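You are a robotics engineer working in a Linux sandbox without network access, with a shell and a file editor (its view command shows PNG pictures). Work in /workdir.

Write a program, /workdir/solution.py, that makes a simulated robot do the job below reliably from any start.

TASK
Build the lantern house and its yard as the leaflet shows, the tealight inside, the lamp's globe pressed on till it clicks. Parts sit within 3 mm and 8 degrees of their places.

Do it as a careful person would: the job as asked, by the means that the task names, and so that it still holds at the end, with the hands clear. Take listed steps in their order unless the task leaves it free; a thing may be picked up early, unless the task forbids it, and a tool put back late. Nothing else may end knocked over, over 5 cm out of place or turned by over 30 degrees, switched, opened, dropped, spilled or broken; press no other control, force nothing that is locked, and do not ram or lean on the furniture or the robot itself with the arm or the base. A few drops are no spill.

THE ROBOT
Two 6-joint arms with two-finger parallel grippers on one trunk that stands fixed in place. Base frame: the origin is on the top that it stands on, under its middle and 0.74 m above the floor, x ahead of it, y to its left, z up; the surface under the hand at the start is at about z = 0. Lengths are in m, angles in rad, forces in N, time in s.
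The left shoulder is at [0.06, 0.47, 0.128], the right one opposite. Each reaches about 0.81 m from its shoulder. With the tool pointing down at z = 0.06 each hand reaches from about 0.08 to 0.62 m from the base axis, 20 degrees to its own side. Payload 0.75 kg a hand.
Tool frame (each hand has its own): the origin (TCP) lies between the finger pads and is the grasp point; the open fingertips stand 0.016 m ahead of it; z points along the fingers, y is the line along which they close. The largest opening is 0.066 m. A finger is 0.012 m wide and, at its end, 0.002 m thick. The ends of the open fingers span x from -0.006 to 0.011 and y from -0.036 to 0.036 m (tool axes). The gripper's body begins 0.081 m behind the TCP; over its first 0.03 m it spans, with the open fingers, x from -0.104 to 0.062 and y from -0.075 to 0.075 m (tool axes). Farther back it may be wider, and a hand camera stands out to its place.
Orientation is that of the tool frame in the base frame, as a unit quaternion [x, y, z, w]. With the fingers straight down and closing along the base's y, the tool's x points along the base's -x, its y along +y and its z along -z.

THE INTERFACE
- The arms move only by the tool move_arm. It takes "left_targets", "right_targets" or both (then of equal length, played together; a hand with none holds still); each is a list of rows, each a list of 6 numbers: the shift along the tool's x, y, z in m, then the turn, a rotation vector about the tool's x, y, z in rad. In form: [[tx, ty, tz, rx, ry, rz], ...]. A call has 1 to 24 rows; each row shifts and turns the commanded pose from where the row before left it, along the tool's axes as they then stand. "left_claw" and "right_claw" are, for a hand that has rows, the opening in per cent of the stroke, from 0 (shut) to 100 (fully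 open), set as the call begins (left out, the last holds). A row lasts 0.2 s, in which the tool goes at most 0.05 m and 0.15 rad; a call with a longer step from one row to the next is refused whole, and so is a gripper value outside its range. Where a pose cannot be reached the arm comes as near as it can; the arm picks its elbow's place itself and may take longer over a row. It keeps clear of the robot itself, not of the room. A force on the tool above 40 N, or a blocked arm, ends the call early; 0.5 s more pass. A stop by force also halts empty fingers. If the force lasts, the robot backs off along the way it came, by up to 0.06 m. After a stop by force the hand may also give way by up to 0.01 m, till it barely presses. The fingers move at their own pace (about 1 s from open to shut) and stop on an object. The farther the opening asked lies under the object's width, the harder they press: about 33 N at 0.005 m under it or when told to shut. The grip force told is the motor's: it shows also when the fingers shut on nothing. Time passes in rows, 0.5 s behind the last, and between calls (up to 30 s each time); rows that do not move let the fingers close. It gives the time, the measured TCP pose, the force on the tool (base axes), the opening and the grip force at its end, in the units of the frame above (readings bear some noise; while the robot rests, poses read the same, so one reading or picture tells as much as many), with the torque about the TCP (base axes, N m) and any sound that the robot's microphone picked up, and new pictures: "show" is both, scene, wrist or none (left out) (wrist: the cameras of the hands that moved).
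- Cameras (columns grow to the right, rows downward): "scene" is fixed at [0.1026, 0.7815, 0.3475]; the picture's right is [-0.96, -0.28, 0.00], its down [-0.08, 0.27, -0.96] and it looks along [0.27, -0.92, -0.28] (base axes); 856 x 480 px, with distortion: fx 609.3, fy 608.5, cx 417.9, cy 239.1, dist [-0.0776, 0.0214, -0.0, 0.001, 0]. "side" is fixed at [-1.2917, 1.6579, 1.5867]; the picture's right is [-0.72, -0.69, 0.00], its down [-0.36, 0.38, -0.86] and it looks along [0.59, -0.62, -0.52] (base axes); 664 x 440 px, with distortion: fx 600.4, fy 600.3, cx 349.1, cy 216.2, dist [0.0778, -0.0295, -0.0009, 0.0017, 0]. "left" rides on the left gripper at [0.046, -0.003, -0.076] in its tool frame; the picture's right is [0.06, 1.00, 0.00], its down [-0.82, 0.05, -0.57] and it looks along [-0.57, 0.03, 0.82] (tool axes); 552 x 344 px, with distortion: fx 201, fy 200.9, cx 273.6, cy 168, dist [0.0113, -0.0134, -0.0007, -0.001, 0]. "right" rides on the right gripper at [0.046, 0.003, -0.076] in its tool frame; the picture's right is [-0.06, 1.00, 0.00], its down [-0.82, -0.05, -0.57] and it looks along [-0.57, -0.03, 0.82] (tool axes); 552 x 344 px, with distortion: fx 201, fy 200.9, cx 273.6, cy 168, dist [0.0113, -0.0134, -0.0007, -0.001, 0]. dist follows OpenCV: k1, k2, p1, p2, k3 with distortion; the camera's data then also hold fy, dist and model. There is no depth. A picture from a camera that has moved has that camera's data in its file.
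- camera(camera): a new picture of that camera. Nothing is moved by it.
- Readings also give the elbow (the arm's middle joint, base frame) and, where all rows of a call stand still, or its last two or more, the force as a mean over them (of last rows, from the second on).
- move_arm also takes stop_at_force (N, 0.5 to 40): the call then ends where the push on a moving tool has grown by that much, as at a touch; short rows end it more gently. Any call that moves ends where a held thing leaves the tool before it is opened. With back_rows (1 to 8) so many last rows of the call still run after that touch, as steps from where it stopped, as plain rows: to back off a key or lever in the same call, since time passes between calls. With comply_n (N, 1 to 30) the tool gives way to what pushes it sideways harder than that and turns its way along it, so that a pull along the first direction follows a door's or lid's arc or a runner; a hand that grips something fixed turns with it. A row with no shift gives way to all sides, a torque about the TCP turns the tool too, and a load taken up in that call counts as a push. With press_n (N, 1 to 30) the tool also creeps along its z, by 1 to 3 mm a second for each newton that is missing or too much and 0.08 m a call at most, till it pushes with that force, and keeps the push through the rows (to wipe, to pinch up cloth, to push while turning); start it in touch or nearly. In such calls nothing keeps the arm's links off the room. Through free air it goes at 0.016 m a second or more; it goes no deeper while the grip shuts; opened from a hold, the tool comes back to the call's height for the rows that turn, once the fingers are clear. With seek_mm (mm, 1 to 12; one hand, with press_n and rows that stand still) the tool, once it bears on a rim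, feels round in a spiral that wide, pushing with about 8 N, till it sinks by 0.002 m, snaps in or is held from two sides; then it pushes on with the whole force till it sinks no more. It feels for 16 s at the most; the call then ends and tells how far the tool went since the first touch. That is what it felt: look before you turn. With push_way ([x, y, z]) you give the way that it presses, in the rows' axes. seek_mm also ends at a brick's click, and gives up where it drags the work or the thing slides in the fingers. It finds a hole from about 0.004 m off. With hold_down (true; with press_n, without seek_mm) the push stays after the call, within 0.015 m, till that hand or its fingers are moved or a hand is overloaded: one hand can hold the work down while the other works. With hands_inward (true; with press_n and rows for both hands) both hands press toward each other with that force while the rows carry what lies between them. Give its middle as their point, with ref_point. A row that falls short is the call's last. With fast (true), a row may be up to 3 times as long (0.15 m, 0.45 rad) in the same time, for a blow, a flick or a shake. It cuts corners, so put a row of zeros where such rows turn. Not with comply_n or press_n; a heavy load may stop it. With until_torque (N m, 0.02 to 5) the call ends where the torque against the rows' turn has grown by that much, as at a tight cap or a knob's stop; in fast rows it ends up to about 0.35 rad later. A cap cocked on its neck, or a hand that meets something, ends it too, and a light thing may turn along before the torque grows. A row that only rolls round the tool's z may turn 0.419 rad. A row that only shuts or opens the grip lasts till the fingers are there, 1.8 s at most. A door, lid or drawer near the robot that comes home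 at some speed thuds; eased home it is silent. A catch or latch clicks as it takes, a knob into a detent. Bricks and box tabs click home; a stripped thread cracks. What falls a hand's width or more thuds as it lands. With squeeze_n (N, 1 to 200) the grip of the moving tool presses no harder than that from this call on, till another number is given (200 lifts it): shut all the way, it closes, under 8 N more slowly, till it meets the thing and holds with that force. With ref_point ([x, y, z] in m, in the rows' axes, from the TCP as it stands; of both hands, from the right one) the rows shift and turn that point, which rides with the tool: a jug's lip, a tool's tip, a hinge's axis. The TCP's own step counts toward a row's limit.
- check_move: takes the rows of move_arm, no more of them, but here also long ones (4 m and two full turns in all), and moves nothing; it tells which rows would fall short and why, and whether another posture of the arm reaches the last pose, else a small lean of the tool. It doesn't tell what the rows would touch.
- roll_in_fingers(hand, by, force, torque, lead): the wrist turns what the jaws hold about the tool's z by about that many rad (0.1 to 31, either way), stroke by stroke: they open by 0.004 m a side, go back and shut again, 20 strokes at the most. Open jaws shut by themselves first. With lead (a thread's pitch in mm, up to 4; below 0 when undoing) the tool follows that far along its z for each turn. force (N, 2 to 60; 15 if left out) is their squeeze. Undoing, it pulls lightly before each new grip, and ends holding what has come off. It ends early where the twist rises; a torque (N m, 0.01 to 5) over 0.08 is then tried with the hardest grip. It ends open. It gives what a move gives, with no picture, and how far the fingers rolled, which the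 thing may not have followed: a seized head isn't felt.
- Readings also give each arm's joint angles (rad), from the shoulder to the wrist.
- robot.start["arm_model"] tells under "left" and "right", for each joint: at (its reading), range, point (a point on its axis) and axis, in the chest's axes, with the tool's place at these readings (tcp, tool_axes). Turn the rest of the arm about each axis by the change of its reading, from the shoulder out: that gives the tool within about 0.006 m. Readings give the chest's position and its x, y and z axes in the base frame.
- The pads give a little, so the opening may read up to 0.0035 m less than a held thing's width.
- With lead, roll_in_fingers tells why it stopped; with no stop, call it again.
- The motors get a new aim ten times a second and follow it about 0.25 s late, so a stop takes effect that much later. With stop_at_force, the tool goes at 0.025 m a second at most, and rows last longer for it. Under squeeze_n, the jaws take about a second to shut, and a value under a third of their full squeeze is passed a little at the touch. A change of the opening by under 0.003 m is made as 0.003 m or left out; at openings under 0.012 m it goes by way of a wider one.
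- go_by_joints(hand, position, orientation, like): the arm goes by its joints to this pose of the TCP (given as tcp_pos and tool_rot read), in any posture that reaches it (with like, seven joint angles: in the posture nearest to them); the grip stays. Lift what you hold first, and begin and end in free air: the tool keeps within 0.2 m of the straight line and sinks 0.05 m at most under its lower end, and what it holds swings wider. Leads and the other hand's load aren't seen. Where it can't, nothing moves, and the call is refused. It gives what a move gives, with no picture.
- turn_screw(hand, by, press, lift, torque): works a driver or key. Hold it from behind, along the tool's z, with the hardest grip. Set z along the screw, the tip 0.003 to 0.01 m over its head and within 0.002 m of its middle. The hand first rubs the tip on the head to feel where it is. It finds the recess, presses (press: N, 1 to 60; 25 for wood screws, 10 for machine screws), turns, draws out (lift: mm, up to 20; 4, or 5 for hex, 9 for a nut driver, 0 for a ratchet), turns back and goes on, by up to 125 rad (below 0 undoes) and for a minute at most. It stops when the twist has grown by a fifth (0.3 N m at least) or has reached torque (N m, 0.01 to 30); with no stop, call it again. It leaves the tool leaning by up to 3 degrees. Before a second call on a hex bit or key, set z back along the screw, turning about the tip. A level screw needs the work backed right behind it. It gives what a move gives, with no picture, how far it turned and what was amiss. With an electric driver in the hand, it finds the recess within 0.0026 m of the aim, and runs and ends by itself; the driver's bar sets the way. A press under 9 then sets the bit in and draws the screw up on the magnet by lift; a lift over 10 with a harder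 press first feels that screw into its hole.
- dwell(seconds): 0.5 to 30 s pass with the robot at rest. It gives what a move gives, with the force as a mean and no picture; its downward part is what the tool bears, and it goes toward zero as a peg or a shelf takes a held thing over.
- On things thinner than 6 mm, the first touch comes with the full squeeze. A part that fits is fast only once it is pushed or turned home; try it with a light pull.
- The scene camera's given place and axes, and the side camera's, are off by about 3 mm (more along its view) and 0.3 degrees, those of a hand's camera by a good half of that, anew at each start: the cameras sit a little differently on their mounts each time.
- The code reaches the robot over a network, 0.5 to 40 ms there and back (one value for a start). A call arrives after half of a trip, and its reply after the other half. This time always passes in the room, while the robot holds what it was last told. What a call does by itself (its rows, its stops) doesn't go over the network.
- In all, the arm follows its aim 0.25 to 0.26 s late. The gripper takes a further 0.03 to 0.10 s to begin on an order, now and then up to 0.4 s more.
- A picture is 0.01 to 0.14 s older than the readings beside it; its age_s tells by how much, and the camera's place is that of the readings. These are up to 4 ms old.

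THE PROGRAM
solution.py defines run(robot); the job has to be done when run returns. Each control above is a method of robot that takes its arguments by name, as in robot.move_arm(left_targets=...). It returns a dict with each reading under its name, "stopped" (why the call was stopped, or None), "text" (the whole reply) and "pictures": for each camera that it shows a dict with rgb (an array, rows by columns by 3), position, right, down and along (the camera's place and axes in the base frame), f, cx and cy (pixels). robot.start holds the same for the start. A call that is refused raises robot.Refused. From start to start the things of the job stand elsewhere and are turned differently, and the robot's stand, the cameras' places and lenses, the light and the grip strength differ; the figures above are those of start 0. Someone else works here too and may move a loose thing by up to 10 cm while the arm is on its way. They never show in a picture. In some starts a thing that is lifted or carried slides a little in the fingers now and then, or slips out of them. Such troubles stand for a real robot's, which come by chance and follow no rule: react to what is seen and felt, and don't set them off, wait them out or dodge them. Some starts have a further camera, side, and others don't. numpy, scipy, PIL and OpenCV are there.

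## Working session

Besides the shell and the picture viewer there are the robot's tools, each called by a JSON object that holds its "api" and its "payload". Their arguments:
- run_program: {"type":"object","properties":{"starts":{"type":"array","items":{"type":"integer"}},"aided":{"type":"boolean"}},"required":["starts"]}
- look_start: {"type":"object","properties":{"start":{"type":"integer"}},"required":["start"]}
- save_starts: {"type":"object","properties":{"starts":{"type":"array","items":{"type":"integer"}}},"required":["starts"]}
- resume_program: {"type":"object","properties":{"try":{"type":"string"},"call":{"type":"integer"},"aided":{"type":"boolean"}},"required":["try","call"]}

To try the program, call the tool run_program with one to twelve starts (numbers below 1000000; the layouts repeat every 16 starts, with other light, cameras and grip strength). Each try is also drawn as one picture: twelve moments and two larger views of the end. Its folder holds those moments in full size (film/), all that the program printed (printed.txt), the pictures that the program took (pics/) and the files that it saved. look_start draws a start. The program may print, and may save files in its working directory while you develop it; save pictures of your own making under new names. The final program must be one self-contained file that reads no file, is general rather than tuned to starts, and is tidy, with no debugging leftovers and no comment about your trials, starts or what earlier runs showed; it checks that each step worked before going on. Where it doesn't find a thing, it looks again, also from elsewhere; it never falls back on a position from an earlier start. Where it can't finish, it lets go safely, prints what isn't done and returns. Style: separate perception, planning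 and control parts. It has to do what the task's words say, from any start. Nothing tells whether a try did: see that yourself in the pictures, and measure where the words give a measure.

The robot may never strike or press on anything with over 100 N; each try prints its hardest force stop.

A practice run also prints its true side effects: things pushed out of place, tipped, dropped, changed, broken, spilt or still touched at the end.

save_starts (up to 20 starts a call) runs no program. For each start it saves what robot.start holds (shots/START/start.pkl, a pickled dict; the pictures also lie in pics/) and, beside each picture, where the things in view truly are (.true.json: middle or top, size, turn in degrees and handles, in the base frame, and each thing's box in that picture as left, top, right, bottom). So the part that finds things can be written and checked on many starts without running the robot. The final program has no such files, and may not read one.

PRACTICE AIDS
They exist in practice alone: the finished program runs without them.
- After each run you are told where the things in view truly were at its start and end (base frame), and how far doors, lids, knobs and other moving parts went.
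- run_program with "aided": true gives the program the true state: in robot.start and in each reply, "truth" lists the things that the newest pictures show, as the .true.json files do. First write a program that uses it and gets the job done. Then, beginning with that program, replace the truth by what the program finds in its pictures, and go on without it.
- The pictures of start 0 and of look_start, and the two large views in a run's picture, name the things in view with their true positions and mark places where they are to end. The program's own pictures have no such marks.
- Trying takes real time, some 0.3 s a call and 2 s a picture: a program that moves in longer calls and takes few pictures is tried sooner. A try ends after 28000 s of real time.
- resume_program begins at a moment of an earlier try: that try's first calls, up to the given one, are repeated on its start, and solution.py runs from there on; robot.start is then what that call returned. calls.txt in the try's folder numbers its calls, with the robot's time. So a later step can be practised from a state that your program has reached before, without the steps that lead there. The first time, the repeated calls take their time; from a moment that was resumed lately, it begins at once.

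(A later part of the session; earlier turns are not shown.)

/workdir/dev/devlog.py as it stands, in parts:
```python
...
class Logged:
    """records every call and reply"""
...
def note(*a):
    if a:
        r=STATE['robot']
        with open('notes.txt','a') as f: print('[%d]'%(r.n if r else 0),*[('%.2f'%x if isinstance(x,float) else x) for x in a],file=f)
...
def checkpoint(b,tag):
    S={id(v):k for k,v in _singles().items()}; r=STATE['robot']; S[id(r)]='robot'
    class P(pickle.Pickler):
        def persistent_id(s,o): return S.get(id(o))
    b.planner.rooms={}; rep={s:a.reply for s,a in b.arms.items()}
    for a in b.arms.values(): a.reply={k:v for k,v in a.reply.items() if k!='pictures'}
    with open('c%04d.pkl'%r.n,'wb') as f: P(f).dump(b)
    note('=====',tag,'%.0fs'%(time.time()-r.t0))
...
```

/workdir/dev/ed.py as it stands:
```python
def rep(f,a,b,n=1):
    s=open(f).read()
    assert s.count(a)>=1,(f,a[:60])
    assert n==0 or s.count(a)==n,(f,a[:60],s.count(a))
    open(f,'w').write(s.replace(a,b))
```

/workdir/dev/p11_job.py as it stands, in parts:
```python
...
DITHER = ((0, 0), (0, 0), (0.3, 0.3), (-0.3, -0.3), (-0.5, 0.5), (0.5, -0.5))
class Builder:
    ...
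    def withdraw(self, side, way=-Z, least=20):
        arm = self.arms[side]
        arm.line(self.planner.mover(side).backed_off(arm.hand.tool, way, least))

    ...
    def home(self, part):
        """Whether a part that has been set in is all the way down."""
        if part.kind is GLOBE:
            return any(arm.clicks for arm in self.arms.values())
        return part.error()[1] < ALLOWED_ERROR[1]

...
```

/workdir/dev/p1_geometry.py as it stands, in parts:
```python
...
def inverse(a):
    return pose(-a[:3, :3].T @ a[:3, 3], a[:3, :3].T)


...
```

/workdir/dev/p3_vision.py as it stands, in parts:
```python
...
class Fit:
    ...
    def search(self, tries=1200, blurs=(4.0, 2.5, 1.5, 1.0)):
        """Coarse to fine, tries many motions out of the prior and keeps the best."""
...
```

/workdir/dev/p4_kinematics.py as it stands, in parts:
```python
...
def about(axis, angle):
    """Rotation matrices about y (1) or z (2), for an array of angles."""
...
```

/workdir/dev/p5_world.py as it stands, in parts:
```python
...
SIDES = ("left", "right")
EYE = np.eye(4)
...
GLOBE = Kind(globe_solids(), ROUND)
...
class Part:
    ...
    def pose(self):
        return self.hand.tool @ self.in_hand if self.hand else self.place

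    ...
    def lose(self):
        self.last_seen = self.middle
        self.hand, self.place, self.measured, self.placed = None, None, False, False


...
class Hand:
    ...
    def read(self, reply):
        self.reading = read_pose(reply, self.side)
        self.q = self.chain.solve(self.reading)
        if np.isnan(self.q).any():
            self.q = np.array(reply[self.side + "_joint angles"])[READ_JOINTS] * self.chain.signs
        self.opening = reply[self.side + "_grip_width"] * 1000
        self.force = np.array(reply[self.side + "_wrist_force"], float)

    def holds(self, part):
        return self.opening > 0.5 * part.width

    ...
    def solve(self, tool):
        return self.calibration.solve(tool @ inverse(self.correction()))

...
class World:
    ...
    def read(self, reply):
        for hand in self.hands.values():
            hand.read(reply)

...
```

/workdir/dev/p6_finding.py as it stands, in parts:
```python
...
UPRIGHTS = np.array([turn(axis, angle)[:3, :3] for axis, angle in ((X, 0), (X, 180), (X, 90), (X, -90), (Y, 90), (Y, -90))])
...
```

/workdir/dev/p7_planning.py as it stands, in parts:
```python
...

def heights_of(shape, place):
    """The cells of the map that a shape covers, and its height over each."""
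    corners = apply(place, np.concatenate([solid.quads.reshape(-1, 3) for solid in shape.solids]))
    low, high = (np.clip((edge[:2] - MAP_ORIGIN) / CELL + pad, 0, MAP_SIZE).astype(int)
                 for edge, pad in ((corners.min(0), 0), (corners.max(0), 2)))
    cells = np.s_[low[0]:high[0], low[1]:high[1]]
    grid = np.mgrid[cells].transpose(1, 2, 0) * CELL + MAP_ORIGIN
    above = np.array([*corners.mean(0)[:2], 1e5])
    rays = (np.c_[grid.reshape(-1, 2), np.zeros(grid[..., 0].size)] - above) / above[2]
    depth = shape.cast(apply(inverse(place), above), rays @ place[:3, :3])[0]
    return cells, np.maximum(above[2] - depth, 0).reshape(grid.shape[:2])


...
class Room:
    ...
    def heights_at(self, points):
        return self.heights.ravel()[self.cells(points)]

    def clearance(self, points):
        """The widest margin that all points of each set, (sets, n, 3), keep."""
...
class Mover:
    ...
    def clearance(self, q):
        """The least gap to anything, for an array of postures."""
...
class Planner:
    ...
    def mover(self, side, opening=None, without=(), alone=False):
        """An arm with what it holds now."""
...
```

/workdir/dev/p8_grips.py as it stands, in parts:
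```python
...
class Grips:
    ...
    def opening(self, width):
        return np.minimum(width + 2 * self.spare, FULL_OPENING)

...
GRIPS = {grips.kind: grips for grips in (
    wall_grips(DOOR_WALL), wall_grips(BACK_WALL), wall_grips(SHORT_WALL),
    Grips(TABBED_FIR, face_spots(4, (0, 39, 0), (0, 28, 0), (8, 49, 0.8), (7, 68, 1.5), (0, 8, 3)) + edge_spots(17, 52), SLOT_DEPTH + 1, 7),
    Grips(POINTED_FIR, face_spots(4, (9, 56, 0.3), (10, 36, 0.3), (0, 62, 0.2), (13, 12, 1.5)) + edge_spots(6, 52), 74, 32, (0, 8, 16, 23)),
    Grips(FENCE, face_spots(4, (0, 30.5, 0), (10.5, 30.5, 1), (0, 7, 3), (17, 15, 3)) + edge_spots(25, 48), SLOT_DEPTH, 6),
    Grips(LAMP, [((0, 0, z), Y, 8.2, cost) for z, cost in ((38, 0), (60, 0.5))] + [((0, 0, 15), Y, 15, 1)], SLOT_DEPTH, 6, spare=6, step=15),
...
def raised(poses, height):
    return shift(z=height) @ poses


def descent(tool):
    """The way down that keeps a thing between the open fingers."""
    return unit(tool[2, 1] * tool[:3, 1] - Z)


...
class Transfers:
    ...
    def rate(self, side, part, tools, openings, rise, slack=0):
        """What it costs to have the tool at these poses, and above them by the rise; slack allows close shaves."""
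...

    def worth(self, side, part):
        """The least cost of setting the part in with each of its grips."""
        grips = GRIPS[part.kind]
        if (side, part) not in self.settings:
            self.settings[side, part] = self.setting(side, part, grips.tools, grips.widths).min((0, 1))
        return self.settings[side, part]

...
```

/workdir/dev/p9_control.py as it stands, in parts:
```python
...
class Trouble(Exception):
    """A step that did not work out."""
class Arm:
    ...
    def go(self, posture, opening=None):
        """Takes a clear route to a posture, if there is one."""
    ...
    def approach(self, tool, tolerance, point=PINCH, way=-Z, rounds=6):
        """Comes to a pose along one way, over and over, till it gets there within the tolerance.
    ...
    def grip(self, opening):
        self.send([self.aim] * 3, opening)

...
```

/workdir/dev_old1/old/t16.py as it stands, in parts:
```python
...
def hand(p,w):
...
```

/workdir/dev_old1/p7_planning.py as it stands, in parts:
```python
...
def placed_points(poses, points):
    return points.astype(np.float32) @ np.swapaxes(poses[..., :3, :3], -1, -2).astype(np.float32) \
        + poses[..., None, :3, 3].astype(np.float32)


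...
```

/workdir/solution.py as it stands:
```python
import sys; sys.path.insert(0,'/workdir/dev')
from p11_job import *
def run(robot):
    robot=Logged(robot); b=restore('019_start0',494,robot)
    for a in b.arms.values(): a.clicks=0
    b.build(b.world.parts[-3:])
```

```bash
cd /workdir/dev; cat p9_control.py p10_scout.py
```

```text
from p8_grips import *
#--
# =====================================================================================
# Control: moving an arm with soft, sticking joints
# =====================================================================================

CLAW_PERCENT, CLAW_OPENING = (0, 10, 25, 50, 75, 100), (0, 5.9, 16.1, 33, 49.1, 66)
LAG = np.array([[-3, -28, -8, -4, -8, -4], [2, 14, 6, 4, 4, 4]]) / 1000
STIFFNESS = np.array([200.0, 205.0, 340.0, 45.0, 110.0, 20.0])
RUN_UP = np.array([6, 7, 7, 8, 8, 8]) / 1000


class Trouble(Exception):
    """A step that did not work out."""


class Arm:
    """Drives one arm. Each joint stops short of its aim by a lag that depends on the way it last turned.

    `meant` is the posture that the arm was last sent to, and `aim` the one commanded for that.
    `bias` is the shift that makes up for what is left of the error at the present place.
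    """

    def __init__(self, robot, world, planner, side):
        self.robot, self.world, self.planner, self.side = robot, world, planner, side
        self.hand, self.reply, self.clicks = world.hands[side], robot.start, 0
        self.restart()

    def restart(self):
        self.commanded, self.aim, self.meant = self.hand.reading, self.hand.q, self.hand.q
        self.sense, self.bias = np.full(6, 0.5), np.zeros(3)

    def send(self, aims, opening=None, **options):
        """Leads the aim through these postures, a row each."""
        for chunk in chunks(aims, 24):
            targets = [self.commanded, *self.hand.chain.forward(np.array(chunk))]
            rows = [(to_vector(inverse(a) @ b) / (1000, 1000, 1000, 1, 1, 1)).tolist() for a, b in zip(targets, targets[1:])]
            claw = {} if opening is None else {self.side + "_claw": float(np.interp(opening, CLAW_OPENING, CLAW_PERCENT))}
            try:
                self.reply = self.robot.move_arm(**{self.side + "_targets": rows}, **claw, **options)
            except self.robot.Refused as refusal:
                self.aim, self.meant = self.hand.chain.solve(self.commanded), self.hand.q
                raise Trouble(f"the {self.side} arm refused a move: {refusal}") from None
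            self.commanded, self.aim = targets[-1], chunk[-1]
            self.world.read(self.reply)
            self.clicks += any(sound in str(self.reply.get("heard")) for sound in ("snap", "click"))
            note(*extra(self.reply))  #dbg
            if self.reply["stopped"] or "as far as the arm can" in self.reply["text"]:
                self.restart()
                raise Trouble(f"the {self.side} arm was stopped: {self.reply['stopped']}")
            for part in self.world.parts:
                if part.hand and not part.hand.holds(part):
                    raise Trouble(f"the {part.name} slipped out of the fingers")

    def rows(self, corners, step):
        """Postures through the corners, evenly spaced but slower at both ends."""
        corners = np.array(corners)
        fine = np.concatenate([np.linspace(a, b, 30, endpoint=False) for a, b in zip(corners, corners[1:])] + [corners[-1:]])
        tools = self.hand.chain.forward(fine)
        moves = np.linalg.inv(tools[:-1]) @ tools[1:]
        lengths = np.maximum(np.linalg.norm(moves[:, :3, 3], axis=1) / step,
                             Rotation.from_matrix(moves[:, :3, :3]).magnitude() / min(0.135, step / 150))
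        run = np.r_[0, np.cumsum(lengths + 1e-9)]
        shares = [1.0] if run[-1] < 0.3 else [0.5, *[1.0] * max(0, int(np.ceil(run[-1] - 1.2))), 0.5, 0.2]
        marks = np.cumsum(shares) / np.sum(shares) * run[-1]
        return np.array([np.interp(marks, run, joint) for joint in fine.T]).T

    def lead(self):
        """By how much the aim has to lead the joints."""
        lag = LAG.copy()
        lag[0, 1] = 0.006 - 0.0038 * self.hand.chain.loads(self.meant)[1]
        return lag[0] + self.sense * (lag[1] - lag[0])

    def aims(self, postures, step):
        """The aims that lead the joints through postures in straight lines."""
        if np.isnan(postures).any():
            raise Trouble(f"out of the {self.side} arm's reach")
        corners = [self.aim]
        for goal in postures:
            start, self.meant = self.meant, goal
            self.sense = np.clip(self.sense + (goal - start) / 0.004, 0, 1)
            corners += [start + 0.1 * (goal - start) + self.lead(), goal + self.lead()]
        self.aim = corners[-1]
        return self.rows(corners, step)

    def follow(self, postures, step=38.0, **options):
        self.send(self.aims(postures, step), **options)

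    def go(self, posture, opening=None):
        """Takes a clear route to a posture, if there is one."""
        widest = max(self.hand.opening, opening or 0)
        route = self.planner.mover(self.side, widest).route(self.hand.q, posture, self.planner.rng)
        if route is not None:
            self.bias = np.zeros(3)
            self.follow(route, opening=opening)
        return route is not None

    def line(self, tool, step=20.0, **options):
        """Moves the tool in a straight line."""
        here = self.hand.calibration.tool(self.meant) @ self.hand.correction()
        move = to_vector(inverse(here) @ pose(self.bias) @ tool)
        count = 1 + int(np.linalg.norm(move * (1, 1, 1, 200, 200, 200)) / 25)
        self.follow(self.hand.solve(np.array([here @ from_vector(move * k / count) for k in range(1, count + 1)])), step, **options)

    def miss(self, tool, point=PINCH):
        """How far a point that rides with the tool is from where this pose has it."""
        return apply(self.hand.tool, point) - apply(tool, point)

    def approach(self, tool, tolerance, point=PINCH, way=-Z, rounds=6):
        """Comes to a pose along one way, over and over, till it gets there within the tolerance.

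        Every joint takes a run-up, always from the same side, so that its lag repeats.
        """
        start, goal = self.hand.solve(np.array([pose(-8 * way) @ tool, tool]))
        run_up = np.copysign(np.maximum(np.abs(goal - start), RUN_UP), goal - start)
        if way[2] < -0.7:
            run_up[1] = max(goal[1] - start[1], 0.016)
        for count in range(rounds):
            goal = self.hand.solve(pose(self.bias) @ tool)
            back = self.aims([goal - run_up], 20)
            self.send(np.concatenate([back, back[-1:], self.aims([goal], 12)]))
            miss = self.miss(tool, point)
            note("miss", miss)  #dbg
            along = miss @ way
            if np.hypot(np.linalg.norm(miss - along * way), 0.4 * along) < tolerance * (1 + 0.15 * count):
                break
            self.bias = np.clip(self.bias - (0.7 if count else 1.0) * miss, -8, 8)

    def wiggle(self, tool, shifts):
        """Shakes the tool about a pose."""
        tools = np.array([pose(self.bias + offset) @ tool for offset in (*shifts, 0)])
        self.send(np.concatenate([self.aims([q], 4) for q in self.hand.solve(tools)]))

    def push(self, force):
        """Leads the aim on by as much as makes the tool push with this force, where it is blocked."""
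        tool, points, axes = self.hand.calibration.links(self.meant)
        torques = np.cross(apply(tool, PINCH) - points, force) / 1000
        self.send(self.rows([self.aim, self.meant + self.lead() + np.sum(torques * axes, 1) / STIFFNESS], 8))

    def grip(self, opening):
        self.send([self.aim] * 3, opening)

    def look(self):
        self.send([self.aim], show="wrist")
        view = self.world.view(self.side, self.reply["pictures"][self.side])
        keep(view, self.world, self.side)  #dbg
        return view
from p9_control import *
#--
# =====================================================================================
# Control: the two arms together, and looking about with their cameras
# =====================================================================================

PARKED = {"left": np.array([-0.55, 0, 1.25, 0, 1.6, 0]), "right": np.array([0.55, 0, 1.25, 0, 1.6, 0])}
OVERVIEWS = (("left", (-60, 250, 30), (-1, 0, 1.5), 170), ("left", (-20, 80, 30), (-1, 1, 1), 170),
             ("left", (-230, 60, 10), Z, 270), ("left", (-240, -30, 10), (0, 0.7, 1), 240),
             ("right", (-60, -250, 30), (-1, 0, 1.5), 170), ("right", (-20, -40, 30), (-1, -1, 1), 170),
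             ("right", (-260, -110, 10), Z, 270), ("right", (-200, -330, 10), Z, 270))


def from_way(way):
    """A viewpoint's cost, for seeing a thing from one direction."""
    return lambda ways, distances: distances / 200 + np.linalg.norm(ways - unit(way), axis=1)


def askance(way):
    """A viewpoint's cost, for seeing a thing from another direction than this, and not too low."""
    return lambda ways, distances: distances / 150 + 2 * np.abs(ways @ way - 0.4) + np.abs(ways[:, 2] - 0.6)


class Crew:
    """The two arms, which keep out of each other's way."""

    def __init__(self, robot, world, planner):
        self.world, self.planner = world, planner
        self.arms = {side: Arm(robot, world, planner, side) for side in SIDES}

    def park(self, side):
        if np.abs(self.arms[side].meant - PARKED[side]).max() > 0.05:
            self.arms[side].go(PARKED[side])

    def go(self, side, posture, opening=None):
        """Sends an arm to a posture; the other one makes way if it has to."""
        arm = self.arms[side]
        if np.isnan(posture).any():
            raise Trouble(f"out of the {side} arm's reach")
        if self.planner.mover(side, opening).apart(posture) < 25 or not arm.go(posture, opening):
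            self.park(opposite(side))
            if not arm.go(posture, opening):
                raise Trouble(f"no clear way for the {side} arm")

    def observe(self, side, targets, cost, nearest=110.0, beside=()):
        """A view of some points from a good place, or None. The other arm may yet take the postures given."""
        mover, other = self.planner.mover(side), self.planner.mover(opposite(side))
        mover.other = np.concatenate([mover.other, *(balls for q in beside for balls in other.bodies(q)[1:])])
        for posture in islice(self.planner.viewpoints(mover, targets, cost, nearest), 4):
            if self.arms[side].go(posture):
                return self.arms[side].look()
        return None

    def side_of(self, point):
        return SIDES[int(point[1] < self.world.trunk[1, 3])]


class Scout:
    """Finds parts and measures them."""

    def __init__(self, world, planner, crew):
        self.world, self.planner, self.crew = world, planner, crew

    def find(self, views, part, spots=None):
        """Looks for a part in these views and tells whether it is there."""
        fit = find_part(views, part, self.planner.room([part]), self.planner.rng, spots)
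        note('find', part.name, fit and (fit.merit, fit.match, fit.count, apply(fit.pose, part.kind.middle), fit.pose[:3, 2]))  #dbg
        if fit:
            part.place = fit.pose
        return bool(fit)

    def overview(self, side, target, way, nearest):
        self.crew.park(opposite(side))
        return self.crew.observe(side, target, from_way(way), nearest)

    def survey(self):
        """Looks over the whole table, which calibrates the arms, and finds the loose parts, the biggest first."""
        views = [view for view in (self.overview(*entry) for entry in OVERVIEWS) if view]
        for part in sorted((part for part in self.world.parts if part.place is None), key=lambda part: -part.kind.radius):
            fits = []
            for view in views:
                view.others.update({p.name: (p.kind.shape, p.place) for p in self.world.parts if p.place is not None})
                if view.eye[0] < -100 and not any(fit.match > 0.75 and fit.merit > 2 for fit in fits):
                    fits += filter(None, [find_part([view], part, self.planner.room([part]), self.planner.rng)])
            if fits:
                part.place = max(fits, key=lambda fit: fit.merit).pose
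            note('survey', part.name, [(round(f.merit, 2), round(f.match, 2), apply(f.pose, part.kind.middle).round()) for f in fits])  #dbg

    def search(self, part):
        """Looks for a lost part, first where it was last seen."""
        near = [] if part.last_seen is None else [(*part.last_seen[:2], 20.0)]
        for entry in [(self.crew.side_of(spot), spot, Z, 220) for spot in near] + list(OVERVIEWS):
            view = self.overview(*entry)
            if view and self.find([view], part):
                return
        raise Trouble(f"the {part.name} was not found")

    def close_views(self, part):
        side, nearest = self.crew.side_of(part.middle), 105 + part.kind.radius
        self.crew.park(opposite(side))
        first = self.crew.observe(side, part.middle, from_way(Z), nearest)
        way = unit(first.eye - part.middle) if first else Z
        return list(filter(None, [first, self.crew.observe(side, part.middle, askance(way), nearest)]))

    def locate(self, part):
        """Makes sure that a part's pose is known well enough to plan a grip."""
        for _ in range(3):
            if part.measured:
                return
            if part.place is None:
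                self.search(part)
            views = self.close_views(part)
            part.measured = bool(views) and self.find(views, part, [part.middle])
            if not part.measured:
                part.lose()
        if not part.measured:
            raise Trouble(f"the {part.name} was not found")

    def refit(self, part, views, spread=(1.5, 3, 0.4, 2)):
        """Measures a resting part anew; it is lost if the views show that it is not there."""
        fit = fit_resting(views, part, part.place, self.planner.room([part]), spread, True)
        if fit.expected >= 20 and fit.match < 0.45:
            part.lose()
            raise Trouble(f"the {part.name} is not where it was")
        part.place = fit.pose if fit.expected >= 20 else part.place

    def refit_held(self, part, views):
        """Measures how a part sits in the fingers, between which it may have slid and swung."""
        tool = inverse(part.in_hand)
        axes = adjoint(pose(rotation=tool[:3, :3]))
        fit = fit_part(views, part, part.pose, axes @ spread_of((3, 0.8, 3), (2, 6, 2)) @ axes.T, apply(tool, PINCH), True)
        if fit.match < 0.45:
            raise Trouble(f"the {part.name} was not seen in the fingers")
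        part.in_hand = inverse(part.hand.tool) @ fit.pose
```

```bash
cd /workdir/dev; cat p11_job.py devlog.py ed.py ../nt.sh
```

```text
from p10_scout import *
#--
# =====================================================================================
# Control: the job
# =====================================================================================

ALLOWED_ERROR = np.array([2.5, 2.0, 6.0])
SEATED = (0.5, 1, 2, 1.2)
WIGGLE = np.array([(0.5, 1, 0), (-0.5, -1, 0), (-1, 0.5, 0), (1, -0.5, 0)])
DITHER = ((0, 0), (0, 0), (0.3, 0.3), (-0.3, -0.3), (-0.5, 0.5), (0.5, -0.5))


class Builder:
    def __init__(self, robot):
        self.world = World(robot.start)
        for side in SIDES:
            self.world.view(side, robot.start["pictures"][side])
        self.planner = Planner(self.world)
        self.transfers = Transfers(self.world, self.planner)
        self.crew = Crew(robot, self.world, self.planner)
        self.scout = Scout(self.world, self.planner, self.crew)
        self.arms = self.crew.arms

    def withdraw(self, side, way=-Z, least=20):
        arm = self.arms[side]
        arm.line(self.planner.mover(side).backed_off(arm.hand.tool, way, least))

    def close_on(self, side, part, width):
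        """Shuts a hand on a part and checks that it got the right width of it."""
        arm = self.arms[side]
        arm.grip(0)
        note('closed', part.name, arm.hand.opening, width)  #dbg
        if abs(arm.hand.opening + 0.8 - width) > 1.5 + 0.03 * width:
            arm.grip(GRIPS[part.kind].opening(width))
            raise Trouble(f"the fingers missed the {part.name}")
        part.in_hand, part.hand, part.width = inverse(arm.hand.tool) @ part.pose, arm.hand, width

    def take(self, part):
        plan = self.transfers.first_grip(part)
        if plan is None:
            part.measured = False
            raise Trouble(f"no grip on the {part.name} is in reach")
        (side, index), grips = plan, GRIPS[part.kind]
        arm, grip, width = self.arms[side], grips.tools[index], grips.widths[index]
        way = descent(part.place @ grip)
        hover = self.planner.mover(side, FULL_OPENING).backed_off(part.place @ grip, way, 35)
        self.crew.go(side, arm.hand.solve(hover), FULL_OPENING)
        before = part.place
        self.scout.refit(part, [arm.look()])
        tool = part.kind.nearest(part.place, before) @ grip
        arm.grip(grips.opening(width))
        arm.approach(pose(-14 * way) @ tool, 1.5, way=way)
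        arm.approach(tool, 0.8, way=way)
        part.measured = part.placed = False
        self.close_on(side, part, width)
        self.withdraw(side, least=25)

    def setting(self, part):
        """The cost, the pose and the height of letting go that suit the present grip best."""
        costs = self.transfers.setting(part.hand.side, part, inverse(part.in_hand)[None], np.array([part.width]), 1)[..., 0]
        short, variant = np.unravel_index(costs.argmin(), costs.shape)
        return costs.min(), part.kind.turns[variant], GRIPS[part.kind].shorts[short]

    def hand_over(self, part, plan):
        _, index, postures = plan
        grips, giver = GRIPS[part.kind], self.arms[part.hand.side]
        taker, grip, width = self.arms[opposite(giver.side)], grips.tools[index], grips.widths[index]
        self.crew.go(giver.side, postures[0][0])
        ready = self.planner.mover(taker.side, FULL_OPENING)
        ready = next((q for q in (taker.hand.solve(part.pose @ grip @ shift(z=-back)) for back in range(70, 30, -10))
                      if ready.ease(q) > 0), postures[0][1])
        self.crew.go(taker.side, ready, grips.opening(width) + 6)
        before = part.pose
        self.scout.refit_held(part, [giver.look(), taker.look()])
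        tool = part.kind.nearest(part.pose, before) @ grip
        taker.approach(tool @ shift(z=-25), 1.5, way=tool[:3, 2])
        taker.approach(tool, 1.0, way=tool[:3, 2])
        given = part.width
        self.close_on(taker.side, part, width)
        giver.grip(grips.opening(given) + 4)
        giver.line(giver.hand.tool @ shift(z=-50))

    def watch(self, part, postures):
        """Brings the free hand's camera to where it sees what the holding hand's cannot."""
        tool = part.hand.tool
        own = unit(apply(tool, part.hand.calibration.mount[:3, 3]) - part.middle)

        def cost(ways, distances):
            facing = np.abs(ways @ tool[:3, 1])
            slant = 1.5 * (1 - facing) if part.kind.flat else np.abs(ways @ own) + np.abs(facing - 0.5)
            return distances / 150 + slant + np.abs(ways[:, 2] - 0.5)

        foot = apply(part.pose, (0, 0, part.kind.box[0, 2] + 3))
        return self.crew.observe(opposite(part.hand.side), [foot, part.middle], cost, 100 + 0.5 * part.kind.radius, postures)

    def lower(self, part, path, play):
        """Leads a held part down a path into its place, as far as it goes with a light push and some shaking."""
        arm, grip = self.arms[part.hand.side], inverse(part.in_hand)
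        foot = apply(part.in_hand, (0, 0, part.kind.box[0, 2]))
        arm.approach(path[0] @ grip, play, foot, rounds=8)
        for place in path[1:]:
            arm.line(place @ grip, 10)
            for size in (0.7, 1.3, None):
                lag = arm.miss(place @ grip, foot)[2]
                note('lower', place[2, 3], arm.miss(place @ grip, foot))  #dbg
                if lag < 3:
                    break
                if size is None:
                    return
                arm.wiggle(place @ grip, size * WIGGLE @ place[:3, :3].T)

    def set_in(self, part):
        side, grips = part.hand.side, GRIPS[part.kind]
        arm, helper = self.arms[side], self.arms[opposite(side)]
        _, variant, short = self.setting(part)
        low = part.goal @ variant @ inverse(part.in_hand)
        hover = raised(low, grips.rise + HOVER)
        self.crew.go(side, arm.hand.solve(self.planner.mover(side).backed_off(hover, -Z, 0)))
        arm.line(hover)
        own = arm.look()
        view = self.watch(part, [arm.hand.solve(raised(low, short))])
        if view is None:
            raise Trouble(f"no view of the {part.name}")
        views = [own, view]
        for dither in DITHER:
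            if part.seat:
                self.scout.refit(part.seat, views, (0.7, 2, 0.4, 2))
            self.scout.refit_held(part, views)
            goal = part.kind.nearest(part.goal, part.pose) @ shift(*dither)
            path = self.transfers.entry(part, goal, short)
            self.lower(part, path, 0.4)
            views = [arm.look(), helper.look()]
            self.scout.refit_held(part, views)
            off = to_vector(inverse(goal) @ part.pose)
            note('set', part.name, short, vec(off))  #dbg
            if off[2] < grips.caught and np.hypot(*off[:2]) < 2.5:
                break
            arm.line(raised(path[0], 8) @ inverse(part.in_hand))
            views = [arm.look(), helper.look()]
        else:
            raise Trouble(f"the {part.name} did not go in")
        part.place, part.hand, part.placed = goal, None, True
        for crew_arm in self.arms.values():
            crew_arm.clicks *= part.kind is GLOBE
        arm.grip(grips.opening(part.width))
        self.withdraw(side, descent(arm.hand.tool), 25 + short)
        self.scout.refit(part, [arm.look(), helper.look()], SEATED)
        note('RESULT', part.name, part.error())  #dbg

    def press(self, part):
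        """Presses a part down with the fingertips: lightly, or harder and harder till the globe clicks."""
        opening, forces = (7.0, (6, 10, 14, 18, 22, 26)) if part.kind is GLOBE else (0.0, (4, 7))
        tips = np.array([turn(Z, a) @ turn(Y, 180 + b) @ shift(-PINCH[0], 0, -FINGERTIP)
                         for a in range(0, 360, 15) for b in (0, -15, 15, -30, 30)])

        def top():
            return pose(apply(part.place, (0, 0, 9.4 if part.kind is GLOBE else part.kind.top)))

        rated = {side: self.transfers.rate(side, part, top() @ tips, np.full(len(tips), opening), 20) + 30 * (1 + tips[:, 2, 2])
                 for side in SIDES}
        side = min(SIDES, key=lambda side: rated[side].min())
        if not np.isfinite(rated[side].min()):
            raise Trouble(f"the {part.name} cannot be pressed down")
        arm, tip = self.arms[side], tips[rated[side].argmin()]
        self.crew.go(side, arm.hand.solve(raised(top() @ tip, 20)), opening)
        self.scout.refit(part, [arm.look()], SEATED)
        arm.approach(raised(top() @ tip, 3), 0.6)
        arm.line(raised(top() @ tip, -1.5))
        for force in forces:
            if not self.home(part) or part.kind is not GLOBE:
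                arm.push(-force * Z)
                note('press', force, arm.miss(top() @ tip))  #dbg
        self.withdraw(side)
        self.scout.refit(part, self.scout.close_views(part), SEATED)
        note('RESULT', part.name, part.error())  #dbg

    def home(self, part):
        """Whether a part that has been set in is all the way down."""
        if part.kind is GLOBE:
            return any(arm.clicks for arm in self.arms.values())
        return part.error()[1] < ALLOWED_ERROR[1]

    def install(self, part):
        if not part.placed:
            self.bring(part)
            self.set_in(part)
        if not self.home(part):
            self.press(part)
        if not self.home(part):
            raise Trouble(f"the {part.name} is not all the way down")

    def bring(self, part):
        """Gets a part into a hand that can set it in."""
        if not part.hand:
            self.scout.locate(part)
            self.take(part)
        for _ in range(2):
            if np.isfinite(self.setting(part)[0]):
                break
            plans = (self.transfers.next_grip(part.hand.side, part, inverse(part.in_hand), part.width, hops) for hops in (1, 2))
            plan = next(filter(None, plans), None)
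            if plan is None:
                raise Trouble(f"the {part.name} cannot be set in with this grip")
            self.hand_over(part, plan)

    def recover(self):
        for part in self.world.parts:
            if part.hand and not part.hand.holds(part):
                part.lose()
        for side in SIDES:
            if self.planner.mover(side).clearance(self.arms[side].hand.q[None])[0] < 12:
                self.withdraw(side)

    def build(self, parts):
        for part in parts:
            checkpoint(self, part.name)  #dbg
            for _ in range(2):
                try:
                    self.install(part)
                    break
                except Trouble as trouble:
                    note('TROUBLE', trouble); checkpoint(self, 'trouble')  #dbg
                    self.recover()
            if part.hand:
                return
import pickle,time,os,numpy as np
class Logged:
    """records every call and reply"""
    def __init__(s,robot):
        s.robot,s.start,s.Refused=robot,robot.start,robot.Refused; s.n=0; s.f=open('log.pkl','wb'); s.t0=time.time(); s.dump('start',{},robot.start); STATE['robot']=s
    def dump(s,name,kw,r): pickle.dump((name,kw,r if name=='start' or r is None else {k:v for k,v in r.items() if k!='pictures'},time.time()-s.t0),s.f); s.f.flush()
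    def mark(s,tag,**kw): s.dump('mark',dict(tag=tag,**kw),None)
    def __getattr__(s,name):
        if name.startswith('__'): raise AttributeError(name)
        def call(**kw):
            r=getattr(s.robot,name)(**kw); s.n+=1; s.last=r; s.dump(name,kw,r); return r
        return call
def read_log(run):
    f=open(f'/workdir/runs/{run}/log.pkl','rb')
    while True:
        try: yield pickle.load(f)
        except EOFError: return
def extra(r): return [l for l in r['text'].split('\n') if l and not l.startswith(('t:','left_','right_','chest','left joints','right joints','stops so far'))]
def vec(v): return np.round(np.r_[v[:3],np.degrees(v[3:])],2).tolist()
STATE=dict(n=0,t0=time.time(),robot=None)
np.set_printoptions(suppress=True,precision=2,linewidth=200)
def note(*a):
    if a:
        r=STATE['robot']
        with open('notes.txt','a') as f: print('[%d]'%(r.n if r else 0),*[('%.2f'%x if isinstance(x,float) else x) for x in a],file=f)
def keep(view,w,side):
    pic=view.picture; import copy; p=copy.copy(pic); p.rgb=pic.rgb.astype(np.uint8); p.light=None
    pickle.dump((p,view.frame,{q.name:q.pose for q in w.parts},{k:(h.tool,h.opening) for k,h in w.hands.items()},side),open('w%03d.pkl'%STATE['n'],'wb'))
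    note('view',STATE['n'],side,'m %.2f n %d'%(view.match,view.count),vec(view.moved)); STATE['n']+=1
def _singles():
    import p5_world
    return {k:v for k,v in vars(p5_world).items() if isinstance(v,p5_world.Kind)}
def checkpoint(b,tag):
    S={id(v):k for k,v in _singles().items()}; r=STATE['robot']; S[id(r)]='robot'
    class P(pickle.Pickler):
        def persistent_id(s,o): return S.get(id(o))
    b.planner.rooms={}; rep={s:a.reply for s,a in b.arms.items()}
    for a in b.arms.values(): a.reply={k:v for k,v in a.reply.items() if k!='pictures'}
    with open('c%04d.pkl'%r.n,'wb') as f: P(f).dump(b)
    note('=====',tag,'%.0fs'%(time.time()-r.t0))
def restore(run,n,robot=None):
    S=_singles(); S['robot']=robot
    class U(pickle.Unpickler):
        def persistent_load(s,k): return S[k]
    if robot is not None: robot.n=n
    return U(open('/workdir/runs/%s/c%04d.pkl'%(run,n),'rb')).load()
def rep(f,a,b,n=1):
    s=open(f).read()
    assert s.count(a)>=1,(f,a[:60])
    assert n==0 or s.count(a)==n,(f,a[:60],s.count(a))
    open(f,'w').write(s.replace(a,b))
#!/bin/bash
# nt.sh run from to [pattern to drop]
awk -v a=${2:-0} -v b=${3:-99999} '{n=substr($1,2,length($1)-2)+0; if(n>=a&&n<=b) print}' /workdir/runs/$1*/notes.txt | sed 's/np.float64//g; s/array//g; s/ sd \[.*//; s/\(\.[0-9][0-9]\)[0-9]\+/\1/g; s/  */ /g' | grep -vE "${4:-zzzz}" | cut -c1-200
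```

```bash
cd /workdir/dev; cat > build.py <<'EOF'
"""joins the modules into one self-contained file"""
import re,sys,glob
files=sorted(glob.glob('/workdir/dev/p[0-9]*_*.py'),key=lambda f:int(re.search(r'/p(\d+)_',f).group(1)))
out=[]
for i,f in enumerate(files):
    s=open(f).read()
    if i: s=s.split('#--\n',1)[1]
    out.append('\n'.join(l for l in s.split('\n') if not l.rstrip().endswith('#dbg')).strip('\n'))
text='\n\n\n'.join(out)+'\n'
open(sys.argv[1] if len(sys.argv)>1 else '/workdir/solution.py','w').write(text)
compile(text,'solution','exec'); print(len(text.split('\n')),'lines')
EOF
cat > /workdir/whole.py <<'EOF'
import sys; sys.path.insert(0,'/workdir/dev')
from p11_job import *
EOF
python - <<'EOF'
import sys; sys.path.insert(0,'/workdir/dev')
from ed import rep
f='/workdir/dev/p11_job.py'
s=open(f).read()
i=s.index('    def recover(self):')
s=s[:i]+'''    def put_down(self, part):
        """Lets go of a held part just over a free place."""
        arm = self.arms[part.hand.side]
        tool = self.transfers.resting(part)
        self.crew.go(arm.side, arm.hand.solve(raised(tool, 30)))
        arm.approach(raised(tool, 1), 1.5)
        part.place, part.hand, part.measured = part.pose, None, False
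        arm.grip(GRIPS[part.kind].opening(part.width) + 4)
        self.withdraw(arm.side, descent(arm.hand.tool), 25)

    def recover(self):
        """Takes note of what has left the fingers, and gets the hands clear."""
        for part in self.world.parts:
            if part.hand and not part.hand.holds(part):
                part.lose()
        for side in SIDES:
            if self.planner.mover(side).clearance(self.arms[side].hand.q[None])[0] < 12:
                self.withdraw(side)

    def persist(self, tries, step, *arguments):
        """Tries a step till it works, and tells whether it did."""
        for count in range(tries):
            try:
                if count:
                    self.recover()
                step(*arguments)
                return True
            except Trouble as trouble:
                print(f"Setback: {trouble}.")
                note('TROUBLE', trouble); checkpoint(self, 'trouble')  #dbg
        return False

    def build(self, parts):
        for part in parts:
            checkpoint(self, part.name)  #dbg
            if all(other.placed for other in part.after) and not self.persist(4, self.install, part):
                self.persist(2, self.recover)
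                if part.hand:
                    self.persist(2, self.put_down, part)
                if part.hand:
                    return

    def finish(self):
        for side in SIDES:
            self.persist(2, self.crew.park, side)
        missing = [part.name for part in self.world.parts if not (part.placed and self.home(part))]
        print("Not done: " + ", ".join(missing) + "." if missing else "The lantern house and its yard are built.")


def run(robot):
    robot = Logged(robot)  #dbg
    builder = Builder(robot)
    builder.persist(3, builder.scout.survey)
    builder.build(builder.world.parts)
    builder.finish()
'''
open(f,'w').write(s)
rep(f,'''        for crew_arm in self.arms.values():
            crew_arm.clicks *= part.kind is GLOBE
''','')
rep(f,'''        views = [own, view]
        for dither in DITHER:
''','''        views = [own, view]
        if part.kind is GLOBE:
            arm.clicks = helper.clicks = 0
        for dither in DITHER:
''')
rep('/workdir/dev/p8_grips.py','''    def worth(self, side, part):''','''    def resting(self, part, count=6000):
        """The tool's pose at which a held part rests on a free place, upright if the grip allows."""
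        rng, kind, room = self.planner.rng, part.kind, self.planner.room()
        sides = np.r_[np.repeat(UPRIGHTS[:1], 6, 0), UPRIGHTS] if not kind.flat else UPRIGHTS
        poses = np.tile(EYE, (count, 1, 1))
        poses[:, :3, :3] = about(2, rng.uniform(0, 2 * np.pi, count)) @ sides[rng.integers(len(sides), size=count)]
        poses[:, :2, 3] = rng.uniform((-210, -180), (-120, 180), (count, 2))
        poses[:, 2, 3] = MAT_TOP - placed_points(poses, kind.rim)[..., 2].min(1)
        foot = placed_points(poses, kind.rim) * (1, 1, 0)
        free = (room.heights_at(foot).min(1) > MAT_TOP - 1) & (room.clearance(foot + (MAT_TOP + 19) * Z) >= 18)
        tools = poses[free] @ inverse(part.in_hand)
        costs = self.rate(part.hand.side, part, tools, np.full(len(tools), GRIPS[kind].opening(part.width) + 4), 30)
        costs += (poses[free] @ pose(kind.middle))[:, 2, 3] / 10 - 3 * poses[free, 2, 2] * (not kind.flat)
        if not np.isfinite(costs).any():
            raise Trouble(f"no place to put the {part.name} down")
        return tools[costs.argmin()]

    def worth(self, side, part):''')
rep('/workdir/dev/p9_control.py','''class Trouble(Exception):
    """A step that did not work out."""


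''','')
rep('/workdir/dev/p7_planning.py','''def heights_of(shape, place):''','''class Trouble(Exception):
    """A step that did not work out."""


def heights_of(shape, place):''')
EOF
cp /workdir/whole.py /workdir/solution.py; python build.py /tmp/s.py; python -c "import p11_job"; free -g; nproc; df -h /workdir | tail -1; du -sh /workdir/runs
```

```text
2306 lines
               total        used        free      shared  buff/cache   available
Mem:               3           0           3           0           0           3
Swap:              0           0           0
2
/dev/vda        252G  3.0G   79G   4% /
1.6G	/workdir/runs
```

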